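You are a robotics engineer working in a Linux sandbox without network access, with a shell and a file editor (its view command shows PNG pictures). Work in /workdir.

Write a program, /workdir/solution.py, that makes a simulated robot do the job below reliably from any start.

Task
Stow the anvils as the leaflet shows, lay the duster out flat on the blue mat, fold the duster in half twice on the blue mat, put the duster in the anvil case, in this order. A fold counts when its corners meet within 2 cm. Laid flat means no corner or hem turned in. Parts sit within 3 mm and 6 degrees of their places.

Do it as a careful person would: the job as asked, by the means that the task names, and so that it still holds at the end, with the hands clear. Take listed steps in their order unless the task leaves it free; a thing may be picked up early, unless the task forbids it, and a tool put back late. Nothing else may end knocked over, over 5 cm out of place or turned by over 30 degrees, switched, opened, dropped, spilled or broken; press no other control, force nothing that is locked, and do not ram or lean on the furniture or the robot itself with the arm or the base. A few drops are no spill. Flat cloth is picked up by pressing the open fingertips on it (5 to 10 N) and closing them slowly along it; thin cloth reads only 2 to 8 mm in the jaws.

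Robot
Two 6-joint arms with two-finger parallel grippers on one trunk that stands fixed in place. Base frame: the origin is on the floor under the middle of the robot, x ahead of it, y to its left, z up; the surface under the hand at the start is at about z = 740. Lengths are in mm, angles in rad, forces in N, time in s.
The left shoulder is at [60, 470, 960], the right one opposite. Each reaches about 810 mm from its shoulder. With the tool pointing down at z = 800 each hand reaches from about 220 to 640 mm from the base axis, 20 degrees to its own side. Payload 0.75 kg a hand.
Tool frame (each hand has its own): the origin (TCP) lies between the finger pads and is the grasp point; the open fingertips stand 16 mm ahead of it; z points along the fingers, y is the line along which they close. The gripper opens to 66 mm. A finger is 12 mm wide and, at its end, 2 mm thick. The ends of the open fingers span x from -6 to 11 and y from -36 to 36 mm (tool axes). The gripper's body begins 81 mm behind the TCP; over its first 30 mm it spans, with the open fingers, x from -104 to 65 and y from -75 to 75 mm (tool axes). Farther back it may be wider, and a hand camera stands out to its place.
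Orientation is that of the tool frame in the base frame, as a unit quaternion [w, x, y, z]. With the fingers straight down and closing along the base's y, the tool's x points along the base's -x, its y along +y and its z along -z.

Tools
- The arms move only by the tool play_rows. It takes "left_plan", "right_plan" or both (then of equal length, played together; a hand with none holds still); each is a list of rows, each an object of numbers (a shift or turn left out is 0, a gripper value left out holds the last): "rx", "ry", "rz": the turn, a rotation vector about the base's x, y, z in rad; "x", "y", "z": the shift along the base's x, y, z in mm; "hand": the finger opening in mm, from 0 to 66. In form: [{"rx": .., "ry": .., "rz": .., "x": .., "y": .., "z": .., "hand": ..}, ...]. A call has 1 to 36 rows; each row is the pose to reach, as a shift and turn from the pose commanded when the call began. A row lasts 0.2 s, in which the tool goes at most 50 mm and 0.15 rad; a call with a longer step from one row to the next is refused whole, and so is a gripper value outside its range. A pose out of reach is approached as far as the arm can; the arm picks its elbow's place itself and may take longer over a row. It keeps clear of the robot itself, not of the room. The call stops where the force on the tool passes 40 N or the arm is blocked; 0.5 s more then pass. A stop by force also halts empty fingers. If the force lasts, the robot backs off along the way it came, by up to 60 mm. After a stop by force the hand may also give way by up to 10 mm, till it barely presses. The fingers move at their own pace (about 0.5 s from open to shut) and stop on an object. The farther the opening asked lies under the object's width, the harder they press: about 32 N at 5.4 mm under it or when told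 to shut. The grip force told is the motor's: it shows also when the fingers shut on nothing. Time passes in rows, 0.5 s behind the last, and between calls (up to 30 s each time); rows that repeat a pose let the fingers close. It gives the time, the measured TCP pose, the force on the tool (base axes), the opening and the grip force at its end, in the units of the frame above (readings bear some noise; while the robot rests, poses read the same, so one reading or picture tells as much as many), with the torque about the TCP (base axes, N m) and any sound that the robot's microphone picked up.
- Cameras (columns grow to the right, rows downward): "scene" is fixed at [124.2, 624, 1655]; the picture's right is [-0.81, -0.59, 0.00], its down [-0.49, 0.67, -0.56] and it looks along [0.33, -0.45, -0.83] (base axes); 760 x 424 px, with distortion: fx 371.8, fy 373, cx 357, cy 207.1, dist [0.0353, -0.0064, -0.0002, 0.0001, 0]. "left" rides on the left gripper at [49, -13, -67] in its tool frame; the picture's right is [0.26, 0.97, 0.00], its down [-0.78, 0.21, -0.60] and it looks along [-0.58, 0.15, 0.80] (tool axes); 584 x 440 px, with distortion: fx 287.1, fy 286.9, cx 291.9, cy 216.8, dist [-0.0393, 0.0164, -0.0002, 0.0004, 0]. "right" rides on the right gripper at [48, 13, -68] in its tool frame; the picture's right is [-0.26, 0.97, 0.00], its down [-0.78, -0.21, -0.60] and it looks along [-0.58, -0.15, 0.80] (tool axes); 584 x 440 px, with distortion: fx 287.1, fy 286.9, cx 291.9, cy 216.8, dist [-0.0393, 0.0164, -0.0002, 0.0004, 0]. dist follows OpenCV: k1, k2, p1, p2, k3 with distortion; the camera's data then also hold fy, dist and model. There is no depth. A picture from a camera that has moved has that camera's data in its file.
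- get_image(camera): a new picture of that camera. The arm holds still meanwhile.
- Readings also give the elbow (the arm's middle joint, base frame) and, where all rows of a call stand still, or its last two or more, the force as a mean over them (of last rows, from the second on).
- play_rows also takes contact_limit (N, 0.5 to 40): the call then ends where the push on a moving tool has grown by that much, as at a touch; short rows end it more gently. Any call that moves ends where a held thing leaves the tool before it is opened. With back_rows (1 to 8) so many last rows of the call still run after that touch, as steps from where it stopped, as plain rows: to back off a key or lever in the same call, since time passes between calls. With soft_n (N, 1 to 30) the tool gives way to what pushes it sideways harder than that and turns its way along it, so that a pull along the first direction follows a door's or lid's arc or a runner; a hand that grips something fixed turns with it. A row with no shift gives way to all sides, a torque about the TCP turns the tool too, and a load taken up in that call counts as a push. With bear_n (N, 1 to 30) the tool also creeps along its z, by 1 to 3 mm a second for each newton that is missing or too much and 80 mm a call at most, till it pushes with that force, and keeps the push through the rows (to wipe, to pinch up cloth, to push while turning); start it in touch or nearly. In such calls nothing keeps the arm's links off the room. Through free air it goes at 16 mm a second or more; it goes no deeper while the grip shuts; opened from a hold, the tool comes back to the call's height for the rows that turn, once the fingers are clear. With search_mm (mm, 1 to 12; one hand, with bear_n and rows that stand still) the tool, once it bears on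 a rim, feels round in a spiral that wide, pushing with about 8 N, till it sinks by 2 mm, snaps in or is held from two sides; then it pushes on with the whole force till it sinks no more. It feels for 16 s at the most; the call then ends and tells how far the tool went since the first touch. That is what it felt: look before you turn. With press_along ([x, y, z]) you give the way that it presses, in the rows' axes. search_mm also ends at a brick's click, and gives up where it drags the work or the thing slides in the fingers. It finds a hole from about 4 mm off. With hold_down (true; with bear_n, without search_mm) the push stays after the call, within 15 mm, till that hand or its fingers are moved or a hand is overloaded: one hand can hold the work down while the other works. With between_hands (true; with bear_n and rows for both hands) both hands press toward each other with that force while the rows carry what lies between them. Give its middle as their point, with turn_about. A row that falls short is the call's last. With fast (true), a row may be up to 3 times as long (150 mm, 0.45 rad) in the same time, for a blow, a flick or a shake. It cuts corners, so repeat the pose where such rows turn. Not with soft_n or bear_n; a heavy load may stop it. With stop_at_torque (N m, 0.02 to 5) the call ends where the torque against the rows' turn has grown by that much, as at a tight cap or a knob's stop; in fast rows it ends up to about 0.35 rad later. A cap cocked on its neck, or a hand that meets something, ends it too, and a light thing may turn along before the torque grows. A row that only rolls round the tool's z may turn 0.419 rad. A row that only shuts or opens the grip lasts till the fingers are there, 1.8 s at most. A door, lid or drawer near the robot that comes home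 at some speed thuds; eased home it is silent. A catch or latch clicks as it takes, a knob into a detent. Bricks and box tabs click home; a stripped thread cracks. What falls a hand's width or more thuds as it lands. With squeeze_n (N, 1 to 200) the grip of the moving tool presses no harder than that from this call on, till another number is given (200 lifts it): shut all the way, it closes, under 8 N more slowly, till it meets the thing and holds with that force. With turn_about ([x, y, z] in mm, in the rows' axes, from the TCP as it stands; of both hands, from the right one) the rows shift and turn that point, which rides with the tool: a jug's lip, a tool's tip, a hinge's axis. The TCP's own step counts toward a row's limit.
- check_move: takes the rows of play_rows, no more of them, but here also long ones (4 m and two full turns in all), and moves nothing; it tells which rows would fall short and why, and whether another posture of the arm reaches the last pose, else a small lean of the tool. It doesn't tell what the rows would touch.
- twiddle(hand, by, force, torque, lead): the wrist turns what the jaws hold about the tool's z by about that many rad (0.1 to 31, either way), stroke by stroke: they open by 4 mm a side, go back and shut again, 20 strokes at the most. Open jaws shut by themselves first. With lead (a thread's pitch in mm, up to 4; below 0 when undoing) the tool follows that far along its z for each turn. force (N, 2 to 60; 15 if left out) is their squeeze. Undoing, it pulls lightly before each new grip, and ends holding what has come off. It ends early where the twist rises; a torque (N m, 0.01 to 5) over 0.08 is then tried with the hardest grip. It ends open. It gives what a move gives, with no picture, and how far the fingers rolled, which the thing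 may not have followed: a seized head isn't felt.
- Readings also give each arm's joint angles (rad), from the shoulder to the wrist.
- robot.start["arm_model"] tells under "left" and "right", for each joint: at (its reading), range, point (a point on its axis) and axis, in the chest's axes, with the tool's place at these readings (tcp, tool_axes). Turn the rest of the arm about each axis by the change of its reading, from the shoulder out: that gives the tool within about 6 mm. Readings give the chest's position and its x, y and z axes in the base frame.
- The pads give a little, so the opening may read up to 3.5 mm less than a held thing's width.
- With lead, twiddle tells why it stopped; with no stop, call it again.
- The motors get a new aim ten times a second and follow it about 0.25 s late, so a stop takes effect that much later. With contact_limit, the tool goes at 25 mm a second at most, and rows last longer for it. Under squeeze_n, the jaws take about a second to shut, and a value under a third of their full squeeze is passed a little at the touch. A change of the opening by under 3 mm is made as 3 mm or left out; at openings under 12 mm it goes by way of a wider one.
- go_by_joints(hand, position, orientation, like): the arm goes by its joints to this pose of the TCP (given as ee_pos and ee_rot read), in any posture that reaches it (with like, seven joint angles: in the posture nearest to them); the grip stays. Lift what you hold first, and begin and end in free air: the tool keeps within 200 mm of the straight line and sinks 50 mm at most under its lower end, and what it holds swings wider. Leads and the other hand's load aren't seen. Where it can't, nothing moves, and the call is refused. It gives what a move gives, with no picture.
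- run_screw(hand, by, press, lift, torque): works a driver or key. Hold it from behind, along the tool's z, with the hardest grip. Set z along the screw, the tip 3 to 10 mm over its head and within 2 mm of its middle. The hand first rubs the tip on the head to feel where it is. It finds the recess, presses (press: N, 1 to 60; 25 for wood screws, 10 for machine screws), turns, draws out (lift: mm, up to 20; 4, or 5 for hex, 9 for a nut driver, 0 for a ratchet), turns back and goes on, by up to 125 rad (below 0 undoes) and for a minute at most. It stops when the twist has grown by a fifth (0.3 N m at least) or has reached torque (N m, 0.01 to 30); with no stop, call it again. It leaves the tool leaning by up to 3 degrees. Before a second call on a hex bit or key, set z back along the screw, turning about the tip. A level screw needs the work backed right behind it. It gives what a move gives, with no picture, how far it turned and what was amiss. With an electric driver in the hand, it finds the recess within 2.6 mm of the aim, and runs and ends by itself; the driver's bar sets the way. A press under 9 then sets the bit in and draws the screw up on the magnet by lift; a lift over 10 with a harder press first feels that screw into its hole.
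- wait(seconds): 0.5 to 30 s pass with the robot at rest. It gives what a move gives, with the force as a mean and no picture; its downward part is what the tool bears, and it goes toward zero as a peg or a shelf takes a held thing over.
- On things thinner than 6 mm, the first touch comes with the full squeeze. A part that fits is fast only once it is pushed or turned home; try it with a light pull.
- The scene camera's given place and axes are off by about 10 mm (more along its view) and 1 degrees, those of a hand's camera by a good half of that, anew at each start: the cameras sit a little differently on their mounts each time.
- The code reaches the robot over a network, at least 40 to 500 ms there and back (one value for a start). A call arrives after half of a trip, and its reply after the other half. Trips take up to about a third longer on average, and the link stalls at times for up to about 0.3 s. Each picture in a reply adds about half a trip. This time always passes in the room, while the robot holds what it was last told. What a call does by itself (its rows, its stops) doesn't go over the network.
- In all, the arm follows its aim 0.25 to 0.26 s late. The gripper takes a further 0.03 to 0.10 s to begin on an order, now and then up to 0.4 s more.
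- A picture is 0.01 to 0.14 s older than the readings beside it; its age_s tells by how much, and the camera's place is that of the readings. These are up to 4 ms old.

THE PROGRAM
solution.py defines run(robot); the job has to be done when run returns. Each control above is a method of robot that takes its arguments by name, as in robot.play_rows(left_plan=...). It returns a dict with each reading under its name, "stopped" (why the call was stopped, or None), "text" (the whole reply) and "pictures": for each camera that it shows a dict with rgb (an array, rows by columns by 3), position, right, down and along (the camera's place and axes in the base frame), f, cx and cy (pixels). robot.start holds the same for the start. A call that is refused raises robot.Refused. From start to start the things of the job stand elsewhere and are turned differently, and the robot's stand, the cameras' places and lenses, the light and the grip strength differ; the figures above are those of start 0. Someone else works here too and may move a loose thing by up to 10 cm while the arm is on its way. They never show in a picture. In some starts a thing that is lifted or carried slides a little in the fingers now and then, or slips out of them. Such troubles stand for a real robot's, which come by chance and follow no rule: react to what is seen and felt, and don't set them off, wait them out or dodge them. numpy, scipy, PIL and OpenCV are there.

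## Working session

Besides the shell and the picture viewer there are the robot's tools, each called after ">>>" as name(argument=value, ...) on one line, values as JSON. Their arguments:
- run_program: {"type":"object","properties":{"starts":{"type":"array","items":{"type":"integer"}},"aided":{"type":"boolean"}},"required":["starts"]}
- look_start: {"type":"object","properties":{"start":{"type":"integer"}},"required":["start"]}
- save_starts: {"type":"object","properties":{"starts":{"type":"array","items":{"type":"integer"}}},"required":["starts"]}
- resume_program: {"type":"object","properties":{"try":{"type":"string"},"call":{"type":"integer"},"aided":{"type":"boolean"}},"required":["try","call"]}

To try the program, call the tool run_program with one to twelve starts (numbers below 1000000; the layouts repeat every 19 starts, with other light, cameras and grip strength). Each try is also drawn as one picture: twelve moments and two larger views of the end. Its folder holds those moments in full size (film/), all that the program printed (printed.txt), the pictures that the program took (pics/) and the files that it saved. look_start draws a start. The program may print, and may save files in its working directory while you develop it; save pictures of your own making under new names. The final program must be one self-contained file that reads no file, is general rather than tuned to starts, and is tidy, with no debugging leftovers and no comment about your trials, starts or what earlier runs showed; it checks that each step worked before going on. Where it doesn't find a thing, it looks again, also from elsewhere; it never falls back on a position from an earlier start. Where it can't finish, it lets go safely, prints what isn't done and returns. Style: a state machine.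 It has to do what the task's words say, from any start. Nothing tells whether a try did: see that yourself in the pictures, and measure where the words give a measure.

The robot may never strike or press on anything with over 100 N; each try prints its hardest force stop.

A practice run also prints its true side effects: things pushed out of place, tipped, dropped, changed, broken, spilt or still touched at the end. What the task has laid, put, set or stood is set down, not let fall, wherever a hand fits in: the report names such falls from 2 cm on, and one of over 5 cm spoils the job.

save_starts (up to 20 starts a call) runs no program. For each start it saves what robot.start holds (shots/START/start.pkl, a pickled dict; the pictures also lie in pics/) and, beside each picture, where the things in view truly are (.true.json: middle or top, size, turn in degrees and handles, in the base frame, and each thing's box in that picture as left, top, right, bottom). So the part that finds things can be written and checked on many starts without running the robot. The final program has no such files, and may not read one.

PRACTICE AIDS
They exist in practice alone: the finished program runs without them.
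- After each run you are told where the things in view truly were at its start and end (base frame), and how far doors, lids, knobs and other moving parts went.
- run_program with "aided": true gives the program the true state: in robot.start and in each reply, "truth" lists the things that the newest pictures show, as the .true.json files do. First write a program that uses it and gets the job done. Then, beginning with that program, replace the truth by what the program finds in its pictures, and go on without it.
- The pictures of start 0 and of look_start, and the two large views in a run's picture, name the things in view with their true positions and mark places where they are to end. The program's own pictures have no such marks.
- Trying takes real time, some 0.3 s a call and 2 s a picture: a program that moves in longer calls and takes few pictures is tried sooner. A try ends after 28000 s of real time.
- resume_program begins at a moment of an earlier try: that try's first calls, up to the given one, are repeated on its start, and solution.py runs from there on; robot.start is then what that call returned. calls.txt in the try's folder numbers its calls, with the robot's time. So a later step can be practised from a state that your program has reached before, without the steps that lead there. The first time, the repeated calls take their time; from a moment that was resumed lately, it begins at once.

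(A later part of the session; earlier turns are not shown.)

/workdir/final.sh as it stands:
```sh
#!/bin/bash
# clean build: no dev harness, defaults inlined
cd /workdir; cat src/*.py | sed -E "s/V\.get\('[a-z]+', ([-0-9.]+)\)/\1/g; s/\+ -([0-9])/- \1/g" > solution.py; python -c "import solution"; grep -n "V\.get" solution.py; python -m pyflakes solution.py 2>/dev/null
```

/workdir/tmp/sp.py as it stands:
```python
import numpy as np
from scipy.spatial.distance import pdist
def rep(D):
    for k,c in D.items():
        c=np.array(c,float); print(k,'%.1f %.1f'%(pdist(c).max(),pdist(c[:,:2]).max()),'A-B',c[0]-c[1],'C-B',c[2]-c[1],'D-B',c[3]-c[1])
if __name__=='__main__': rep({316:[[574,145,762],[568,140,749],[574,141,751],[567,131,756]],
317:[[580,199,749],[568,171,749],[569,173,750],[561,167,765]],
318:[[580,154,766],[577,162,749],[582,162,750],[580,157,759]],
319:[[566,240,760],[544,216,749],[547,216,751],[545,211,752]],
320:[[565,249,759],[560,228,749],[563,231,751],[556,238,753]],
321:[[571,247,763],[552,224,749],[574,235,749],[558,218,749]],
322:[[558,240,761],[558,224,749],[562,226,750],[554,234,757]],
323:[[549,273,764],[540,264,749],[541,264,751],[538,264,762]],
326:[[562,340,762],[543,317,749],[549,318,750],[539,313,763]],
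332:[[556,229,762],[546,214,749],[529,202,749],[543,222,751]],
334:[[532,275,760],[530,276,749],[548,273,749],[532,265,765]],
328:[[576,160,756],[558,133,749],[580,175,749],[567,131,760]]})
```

>>> run_program(starts=[336,338,339,340,342,343,345,346,348,352])

```text
start 336: the program ran to its end; ended at 512 s after 227 calls; force stops 0; side effects: none; picture: runs/077_start336/film.png
truly, at the start (base frame, mm): flat anvil middle [312.0, 223.0, 760.0], turned -93.0 degrees; vee anvil middle [311.0, 330.0, 763.0], turned 54.0 degrees; ball anvil middle [324.0, 406.0, 765.0], turned -50.0 degrees; spot anvil middle [292.0, 152.0, 767.0], turned -79.0 degrees; duster middle [540.0, -428.0, 734.0], its own corners [[354.0, -520.0, 733.0], [618.0, -519.0, 637.0], [718.0, -352.0, 741.0], [452.0, -257.0, 745.0]], 88% lying open; blue mat top [485.0, -75.0, 742.0], turned -90.0 degrees; anvil case top [488.0, 245.0, 748.0], turned -90.0 degrees; anvil case middle [525.0, 245.0, 760.0], turned -90.0 degrees
truly, at the end (base frame, mm): flat anvil middle [624.0, 320.0, 776.0], turned -58.0 degrees; vee anvil middle [625.0, 267.0, 779.0], turned 89.0 degrees; ball anvil middle [625.0, 217.0, 781.0], turned -35.0 degrees; spot anvil middle [624.0, 169.0, 783.0], turned -8.0 degrees; duster middle [493.0, 233.0, 753.0], its own corners [[573.0, 185.0, 762.0], [563.0, 172.0, 749.0], [564.0, 171.0, 751.0], [563.0, 180.0, 759.0]], 26% lying open; blue mat top [485.0, -75.0, 742.0], turned -90.0 degrees; anvil case top [488.0, 245.0, 748.0], turned -90.0 degrees; anvil case middle [525.0, 245.0, 760.0], turned -90.0 degrees

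start 338: the program ran to its end; ended at 409 s after 238 calls; force stops 0; side effects: none; picture: runs/077_start338/film.png
truly, at the start (base frame, mm): flat anvil middle [382.0, 478.0, 760.0], turned -124.0 degrees; vee anvil middle [306.0, 382.0, 763.0], turned -98.0 degrees; ball anvil middle [312.0, 297.0, 765.0], turned -10.0 degrees; spot anvil middle [345.0, 242.0, 767.0], turned -94.0 degrees; duster middle [438.0, -294.0, 741.0], its own corners [[254.0, -389.0, 741.0], [523.0, -474.0, 741.0], [613.0, -206.0, 743.0], [344.0, -121.0, 743.0]], 100% lying open; blue mat top [485.0, -25.0, 742.0], turned -90.0 degrees; anvil case top [488.0, 295.0, 748.0], turned -90.0 degrees; anvil case middle [525.0, 295.0, 760.0], turned -90.0 degrees; brass test panel middle [697.0, 630.0, 810.0], turned -90.0 degrees; red terminal nut middle [620.0, 645.0, 751.0], turned 90.0 degrees; end cap middle [560.0, 680.0, 749.0], turned 90.0 degrees; nickel anode middle [763.0, 605.0, 810.0], turned -90.0 degrees; brass test panel middle [697.0, 680.0, 810.0], turned -90.0 degrees
truly, at the end (base frame, mm): flat anvil middle [624.0, 370.0, 776.0], turned -126.0 degrees; vee anvil middle [624.0, 317.0, 779.0], turned -89.0 degrees; ball anvil middle [625.0, 267.0, 781.0], turned 21.0 degrees; spot anvil middle [625.0, 219.0, 783.0], turned -98.0 degrees; duster middle [484.0, 286.0, 754.0], its own corners [[530.0, 223.0, 758.0], [544.0, 226.0, 749.0], [571.0, 226.0, 749.0], [567.0, 232.0, 764.0]], 29% lying open; blue mat top [485.0, -25.0, 742.0], turned -90.0 degrees; anvil case top [488.0, 295.0, 748.0], turned -90.0 degrees; anvil case middle [525.0, 295.0, 760.0], turned -90.0 degrees

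start 339: the program ran to its end; ended at 406 s after 220 calls; force stops 0; side effects: none; picture: runs/077_start339/film.png
truly, at the start (base frame, mm): flat anvil middle [348.0, 309.0, 760.0], turned -92.0 degrees; vee anvil middle [470.0, 465.0, 763.0], turned -107.0 degrees; ball anvil middle [310.0, 400.0, 765.0], turned -49.0 degrees; spot anvil middle [354.0, 219.0, 767.0], turned -111.0 degrees; duster middle [484.0, -308.0, 741.0], its own corners [[316.0, -428.0, 741.0], [594.0, -475.0, 741.0], [645.0, -196.0, 743.0], [368.0, -149.0, 743.0]], 100% lying open; blue mat top [485.0, -25.0, 742.0], turned -90.0 degrees; anvil case top [488.0, 295.0, 748.0], turned -90.0 degrees; anvil case middle [525.0, 295.0, 760.0], turned -90.0 degrees
truly, at the end (base frame, mm): flat anvil middle [625.0, 370.0, 776.0], turned -92.0 degrees; vee anvil middle [626.0, 317.0, 779.0], turned -90.0 degrees; ball anvil middle [624.0, 267.0, 781.0], turned -69.0 degrees; spot anvil middle [625.0, 219.0, 783.0], turned -125.0 degrees; duster middle [489.0, 289.0, 753.0], its own corners [[573.0, 252.0, 762.0], [553.0, 225.0, 749.0], [559.0, 227.0, 750.0], [552.0, 217.0, 761.0]], 27% lying open; anvil case top [488.0, 295.0, 748.0], turned -90.0 degrees; anvil case middle [525.0, 295.0, 760.0], turned -90.0 degrees

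start 340: the program ran to its end; ended at 550 s after 293 calls; force stops 0; side effects: none; picture: runs/077_start340/film.png
truly, at the start (base frame, mm): flat anvil middle [306.0, 268.0, 760.0], turned -108.0 degrees; vee anvil middle [317.0, 395.0, 763.0], turned 34.0 degrees; ball anvil middle [460.0, 500.0, 765.0], turned -53.0 degrees; spot anvil middle [298.0, 195.0, 767.0], turned 86.0 degrees; duster middle [495.0, -379.0, 733.0], its own corners [[318.0, -471.0, 713.0], [591.0, -468.0, 644.0], [664.0, -286.0, 741.0], [390.0, -219.0, 744.0]], 86% lying open; blue mat top [485.0, -25.0, 742.0], turned -90.0 degrees; anvil case top [488.0, 295.0, 748.0], turned -90.0 degrees; anvil case middle [525.0, 295.0, 760.0], turned -90.0 degrees
truly, at the end (base frame, mm): flat anvil middle [624.0, 370.0, 776.0], turned -58.0 degrees; vee anvil middle [624.0, 317.0, 779.0], turned 90.0 degrees; ball anvil middle [625.0, 267.0, 781.0], turned -52.0 degrees; spot anvil middle [624.0, 220.0, 783.0], turned 162.0 degrees; duster middle [484.0, 293.0, 753.0], its own corners [[552.0, 242.0, 762.0], [537.0, 218.0, 749.0], [563.0, 235.0, 749.0], [548.0, 223.0, 749.0]], 28% lying open; blue mat top [485.0, -25.0, 742.0], turned -90.0 degrees; anvil case top [488.0, 295.0, 748.0], turned -90.0 degrees; anvil case middle [525.0, 295.0, 760.0], turned -90.0 degrees

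start 342: the program ran to its end; ended at 394 s after 221 calls; force stops 0; side effects: none; picture: runs/077_start342/film.png
truly, at the start (base frame, mm): flat anvil middle [344.0, 333.0, 760.0], turned -102.0 degrees; vee anvil middle [315.0, 491.0, 763.0], turned 25.0 degrees; ball anvil middle [454.0, 552.0, 765.0], turned -93.0 degrees; spot anvil middle [284.0, 243.0, 767.0], turned -85.0 degrees; duster middle [484.0, -240.0, 741.0], its own corners [[300.0, -336.0, 741.0], [569.0, -420.0, 742.0], [658.0, -151.0, 743.0], [390.0, -67.0, 743.0]], 100% lying open; blue mat top [485.0, 25.0, 742.0], turned -90.0 degrees; anvil case top [488.0, 345.0, 748.0], turned -90.0 degrees; anvil case middle [525.0, 345.0, 760.0], turned -90.0 degrees; brass test panel middle [697.0, 680.0, 810.0], turned -90.0 degrees
truly, at the end (base frame, mm): flat anvil middle [624.0, 420.0, 776.0], turned -98.0 degrees; vee anvil middle [624.0, 367.0, 779.0], turned 90.0 degrees; ball anvil middle [625.0, 317.0, 781.0], turned -89.0 degrees; spot anvil middle [625.0, 270.0, 783.0], turned -45.0 degrees; duster middle [481.0, 340.0, 753.0], its own corners [[557.0, 280.0, 763.0], [546.0, 280.0, 749.0], [549.0, 280.0, 751.0], [549.0, 276.0, 762.0]], 26% lying open; blue mat top [485.0, 25.0, 742.0], turned -90.0 degrees; anvil case top [488.0, 345.0, 748.0], turned -90.0 degrees; anvil case middle [525.0, 345.0, 760.0], turned -90.0 degrees

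start 343: the program ran to its end; ended at 634 s after 329 calls; force stops 0; side effects: none; picture: runs/077_start343/film.png
truly, at the start (base frame, mm): flat anvil middle [389.0, 484.0, 760.0], turned -168.0 degrees; vee anvil middle [293.0, 381.0, 763.0], turned -87.0 degrees; ball anvil middle [297.0, 320.0, 765.0], turned -93.0 degrees; spot anvil middle [302.0, 257.0, 767.0], turned 33.0 degrees; duster middle [490.0, -375.0, 734.0], its own corners [[356.0, -469.0, 668.0], [636.0, -471.0, 688.0], [619.0, -232.0, 741.0], [338.0, -255.0, 741.0]], 86% lying open; blue mat top [485.0, -25.0, 742.0], turned -90.0 degrees; anvil case top [488.0, 295.0, 748.0], turned -90.0 degrees; anvil case middle [525.0, 295.0, 760.0], turned -90.0 degrees
truly, at the end (base frame, mm): flat anvil middle [625.0, 370.0, 776.0], turned -168.0 degrees; vee anvil middle [625.0, 318.0, 779.0], turned -90.0 degrees; ball anvil middle [626.0, 267.0, 781.0], turned -53.0 degrees; spot anvil middle [625.0, 219.0, 783.0], turned 70.0 degrees; duster middle [489.0, 283.0, 753.0], its own corners [[575.0, 228.0, 753.0], [554.0, 224.0, 749.0], [557.0, 229.0, 751.0], [555.0, 224.0, 767.0]], 28% lying open; blue mat top [485.0, -25.0, 742.0], turned -90.0 degrees; anvil case top [488.0, 295.0, 748.0], turned -90.0 degrees; anvil case middle [525.0, 295.0, 760.0], turned -90.0 degrees

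start 345: the program ran to its end; ended at 391 s after 231 calls; force stops 0; side effects: none; picture: runs/077_start345/film.png
truly, at the start (base frame, mm): flat anvil middle [303.0, 350.0, 760.0], turned -96.0 degrees; vee anvil middle [337.0, 555.0, 763.0], turned -157.0 degrees; ball anvil middle [510.0, 568.0, 765.0], turned 74.0 degrees; spot anvil middle [321.0, 433.0, 767.0], turned -15.0 degrees; duster middle [546.0, -207.0, 741.0], its own corners [[472.0, -396.0, 723.0], [729.0, -286.0, 742.0], [618.0, -25.0, 743.0], [361.0, -139.0, 741.0]], 100% lying open; anvil case top [488.0, 395.0, 748.0], turned -90.0 degrees; anvil case middle [525.0, 395.0, 760.0], turned -90.0 degrees
truly, at the end (base frame, mm): flat anvil middle [624.0, 471.0, 776.0], turned -97.0 degrees; vee anvil middle [624.0, 417.0, 779.0], turned -90.0 degrees; ball anvil middle [625.0, 367.0, 781.0], turned 73.0 degrees; spot anvil middle [624.0, 319.0, 783.0], turned -20.0 degrees; duster middle [484.0, 391.0, 753.0], its own corners [[531.0, 328.0, 758.0], [551.0, 339.0, 749.0], [555.0, 325.0, 749.0], [553.0, 324.0, 764.0]], 28% lying open; blue mat top [485.0, 75.0, 742.0], turned -90.0 degrees; anvil case top [488.0, 395.0, 748.0], turned -90.0 degrees; anvil case middle [525.0, 395.0, 760.0], turned -90.0 degrees

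start 346: the program ran to its end; ended at 474 s after 266 calls; force stops 0; side effects: none; picture: runs/077_start346/film.png
truly, at the start (base frame, mm): flat anvil middle [435.0, 460.0, 760.0], turned 37.0 degrees; vee anvil middle [289.0, 445.0, 763.0], turned -110.0 degrees; ball anvil middle [347.0, 379.0, 765.0], turned 53.0 degrees; spot anvil middle [327.0, 255.0, 767.0], turned 136.0 degrees; duster middle [494.0, -366.0, 736.0], its own corners [[322.0, -475.0, 722.0], [598.0, -470.0, 666.0], [658.0, -262.0, 741.0], [382.0, -207.0, 744.0]], 92% lying open; blue mat top [485.0, -25.0, 742.0], turned -90.0 degrees; anvil case top [488.0, 295.0, 748.0], turned -90.0 degrees; anvil case middle [525.0, 295.0, 760.0], turned -90.0 degrees
truly, at the end (base frame, mm): flat anvil middle [624.0, 370.0, 776.0], turned 37.0 degrees; vee anvil middle [625.0, 317.0, 779.0], turned -91.0 degrees; ball anvil middle [625.0, 267.0, 781.0], turned 53.0 degrees; spot anvil middle [625.0, 219.0, 783.0], turned 132.0 degrees; duster middle [492.0, 291.0, 754.0], its own corners [[571.0, 253.0, 763.0], [564.0, 230.0, 749.0], [569.0, 234.0, 750.0], [556.0, 226.0, 762.0]], 27% lying open; blue mat top [485.0, -25.0, 742.0], turned -90.0 degrees; anvil case top [488.0, 295.0, 748.0], turned -90.0 degrees; anvil case middle [525.0, 295.0, 760.0], turned -90.0 degrees

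start 348: the program ran to its end; ended at 423 s after 234 calls; force stops 0; side effects: none; picture: runs/077_start348/film.png
truly, at the start (base frame, mm): flat anvil middle [343.0, 164.0, 760.0], turned -93.0 degrees; vee anvil middle [349.0, 400.0, 763.0], turned 170.0 degrees; ball anvil middle [328.0, 241.0, 765.0], turned -102.0 degrees; spot anvil middle [299.0, 110.0, 767.0], turned -85.0 degrees; duster middle [524.0, -404.0, 741.0], its own corners [[336.0, -491.0, 741.0], [600.0, -587.0, 734.0], [702.0, -324.0, 741.0], [439.0, -227.0, 743.0]], 100% lying open; blue mat top [485.0, -125.0, 742.0], turned -90.0 degrees; anvil case top [488.0, 195.0, 748.0], turned -90.0 degrees; anvil case middle [525.0, 195.0, 760.0], turned -90.0 degrees
truly, at the end (base frame, mm): flat anvil middle [632.0, 265.0, 776.0], turned -111.0 degrees; vee anvil middle [634.0, 212.0, 779.0], turned 92.0 degrees; ball anvil middle [636.0, 162.0, 781.0], turned -108.0 degrees; spot anvil middle [637.0, 114.0, 783.0], turned -15.0 degrees; duster middle [498.0, 187.0, 753.0], its own corners [[588.0, 170.0, 760.0], [585.0, 150.0, 749.0], [588.0, 153.0, 750.0], [582.0, 156.0, 758.0]], 27% lying open; blue mat top [485.0, -125.0, 742.0], turned -90.0 degrees; anvil case top [498.0, 185.0, 748.0], turned -88.0 degrees; anvil case middle [535.0, 186.0, 760.0], turned -88.0 degrees

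start 352: the program ran to its end; ended at 512 s after 265 calls; force stops 0; side effects: none; picture: runs/077_start352/film.png
truly, at the start (base frame, mm): flat anvil middle [314.0, 291.0, 760.0], turned 90.0 degrees; vee anvil middle [487.0, 513.0, 763.0], turned -97.0 degrees; ball anvil middle [331.0, 349.0, 765.0], turned -163.0 degrees; spot anvil middle [402.0, 443.0, 767.0], turned 95.0 degrees; duster middle [520.0, -276.0, 741.0], its own corners [[395.0, -440.0, 741.0], [674.0, -403.0, 742.0], [641.0, -121.0, 743.0], [362.0, -158.0, 743.0]], 100% lying open; blue mat top [485.0, -25.0, 742.0], turned -90.0 degrees; anvil case top [488.0, 295.0, 748.0], turned -90.0 degrees; anvil case middle [525.0, 295.0, 760.0], turned -90.0 degrees
truly, at the end (base frame, mm): flat anvil middle [625.0, 370.0, 776.0], turned 140.0 degrees; vee anvil middle [626.0, 317.0, 779.0], turned -90.0 degrees; ball anvil middle [625.0, 267.0, 781.0], turned 178.0 degrees; spot anvil middle [625.0, 218.0, 783.0], turned 122.0 degrees; duster middle [490.0, 286.0, 753.0], its own corners [[566.0, 232.0, 763.0], [558.0, 227.0, 749.0], [561.0, 227.0, 751.0], [559.0, 229.0, 762.0]], 25% lying open; blue mat top [485.0, -25.0, 742.0], turned -90.0 degrees; anvil case top [488.0, 295.0, 748.0], turned -90.0 degrees; anvil case middle [525.0, 295.0, 760.0], turned -90.0 degrees
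Hitch in insert_anvil: stopped in row 7 (left hand): the held thing left the tool; the commanded pose is now the measured one
```

```bash
cd /workdir; cd tmp; python - <<'E'
from sp import rep
rep({336:[[573,185,762],[563,172,749],[564,171,751],[563,180,759]],
338:[[530,223,758],[544,226,749],[571,226,749],[567,232,764]],
339:[[573,252,762],[553,225,749],[559,227,750],[552,217,761]],
340:[[552,242,762],[537,218,749],[563,235,749],[548,223,749]],
342:[[557,280,763],[546,280,749],[549,280,751],[549,276,762]],
343:[[575,228,753],[554,224,749],[557,229,751],[555,224,767]],
345:[[531,328,758],[551,339,749],[555,325,749],[553,324,764]],
346:[[571,253,763],[564,230,749],[569,234,750],[556,226,762]],
348:[[588,170,760],[585,150,749],[588,153,750],[582,156,758]],
352:[[566,232,763],[558,227,749],[561,227,751],[559,229,762]]})
E
cd ..; python - <<'E'
import glob,cv2,numpy as np,json
rows=[]
for s in (336,338,339,340,342,343,345,346,348,352):
    d=f'/workdir/runs/077_start{s}'
    fs=sorted(glob.glob(d+'/pics/*_left.png'))
    calls=[int(f.split('/')[-1][:3]) for f in fs]
    g=[fs[i] for i in range(len(fs)) if i==0 or calls[i]-calls[i-1]>4]
    ims=[]
    for f in (g[-3],g[-1]):
        im=cv2.imread(f); 
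        hsv=cv2.cvtColor(im,cv2.COLOR_BGR2HSV); m=(hsv[...,0]>18)&(hsv[...,0]<38)&(hsv[...,1]>110)
        ys,xs=np.nonzero(m); cx,cy=(int(np.median(xs)),int(np.median(ys))) if len(xs) else (292,220)
        im=cv2.copyMakeBorder(im,150,150,150,150,0)[cy+30:cy+270,cx+10:cx+290].copy()
        cv2.putText(im,f'{s} {f[-12:-9]}',(3,14),0,0.5,(0,0,255),1); ims.append(im)
    rows.append(np.vstack(ims))
cv2.imwrite('/workdir/tmp/a.png',np.vstack([np.hstack(rows[:5]),np.hstack(rows[5:])]))
E
```

```text
336 20.9 16.6 A-B [10. 13. 13.] C-B [ 1. -1.  2.] D-B [ 0.  8. 10.]
338 42.1 41.1 A-B [-14.  -3.   9.] C-B [27.  0.  0.] D-B [23.  6. 15.]
339 40.8 40.8 A-B [20. 27. 13.] C-B [6. 2. 1.] D-B [-1. -8. 12.]
340 31.1 31.1 A-B [15. 24. 13.] C-B [26. 17.  0.] D-B [11.  5.  0.]
342 17.8 11.0 A-B [11.  0. 14.] C-B [3. 0. 2.] D-B [ 3. -4. 13.]
343 24.7 21.4 A-B [21.  4.  4.] C-B [3. 5. 2.] D-B [ 1.  0. 18.]
345 25.8 24.2 A-B [-20. -11.   9.] C-B [  4. -14.   0.] D-B [  2. -15.  15.]
346 30.9 30.9 A-B [ 7. 23. 14.] C-B [5. 4. 1.] D-B [-8. -4. 13.]
348 23.0 20.2 A-B [ 3. 20. 11.] C-B [3. 3. 1.] D-B [-3.  6.  9.]
352 16.9 9.4 A-B [ 8.  5. 14.] C-B [3. 0. 2.] D-B [ 1.  2. 13.]
```

View /workdir/tmp/a.png

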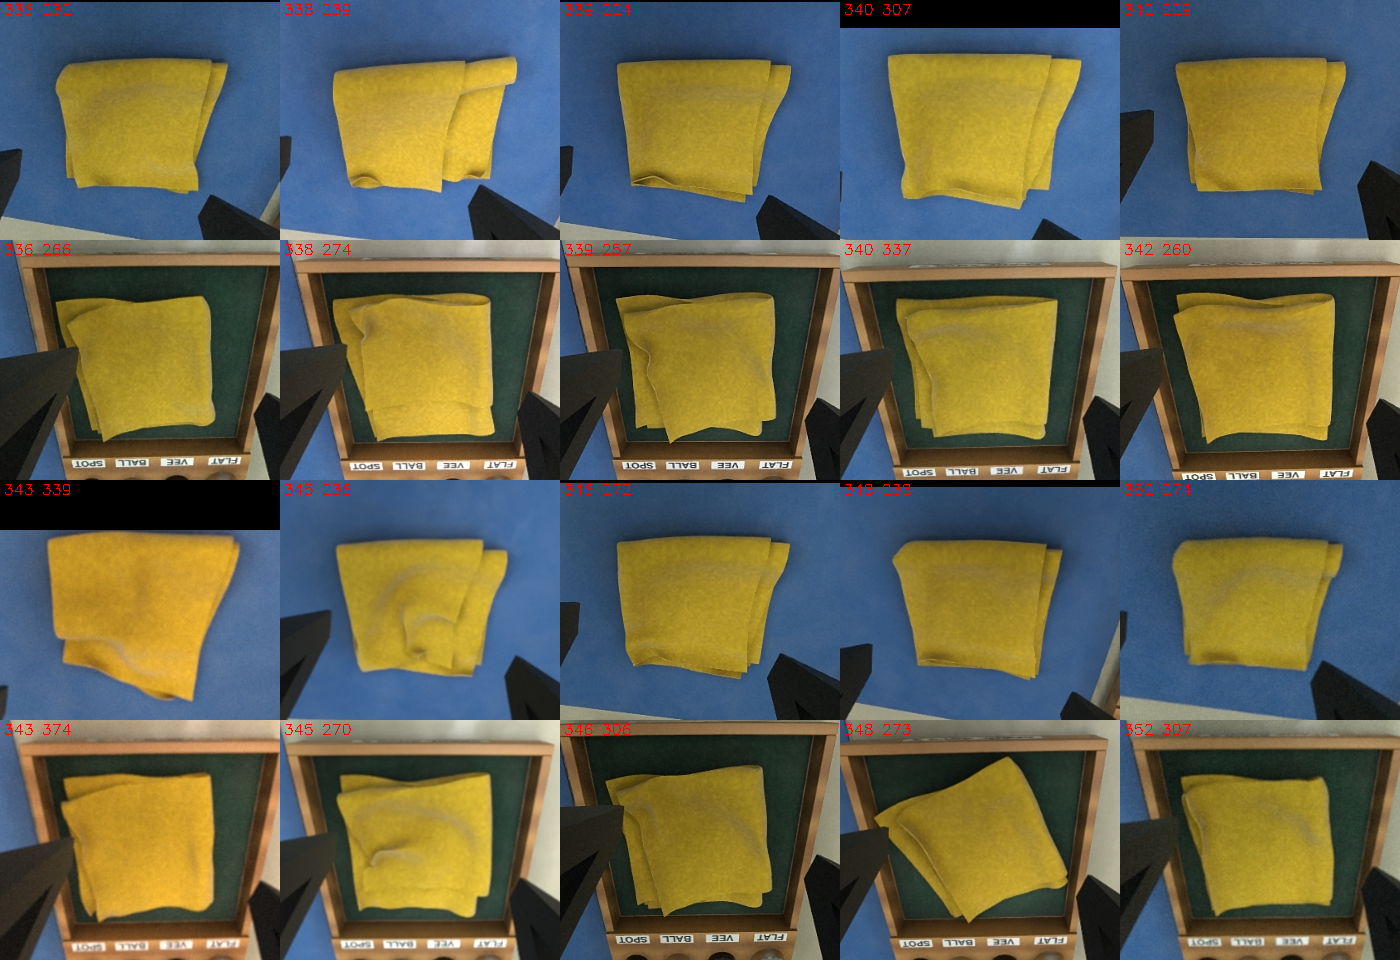

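```bash
cd /workdir; cp tmp/src_076/*.py src/; ./final.sh; cmp solution.py runs/076_start316/solution.py && echo "identical to the tried version"; grep -nE "open\(|truth|pickle|imwrite|np\.save|np\.load|TODO|DEBUG" solution.py; grep -n "print(" solution.py; grep -nE "^(import|from) " solution.py; wc -l solution.py
```

```text
identical to the tried version
2195:                    print(f"Hitch in {state.__name__}: {hitch}")
2208:        print(f"Stopped: {reason}. Not done: {', '.join(undone)}.")
13:from collections import Counter
14:from contextlib import suppress
15:from functools import cached_property
16:from itertools import product
18:import cv2
19:import numpy as np
20:from scipy import ndimage
21:from scipy.spatial.distance import cdist
22:from scipy.spatial.transform import Rotation
2215 solution.py
```

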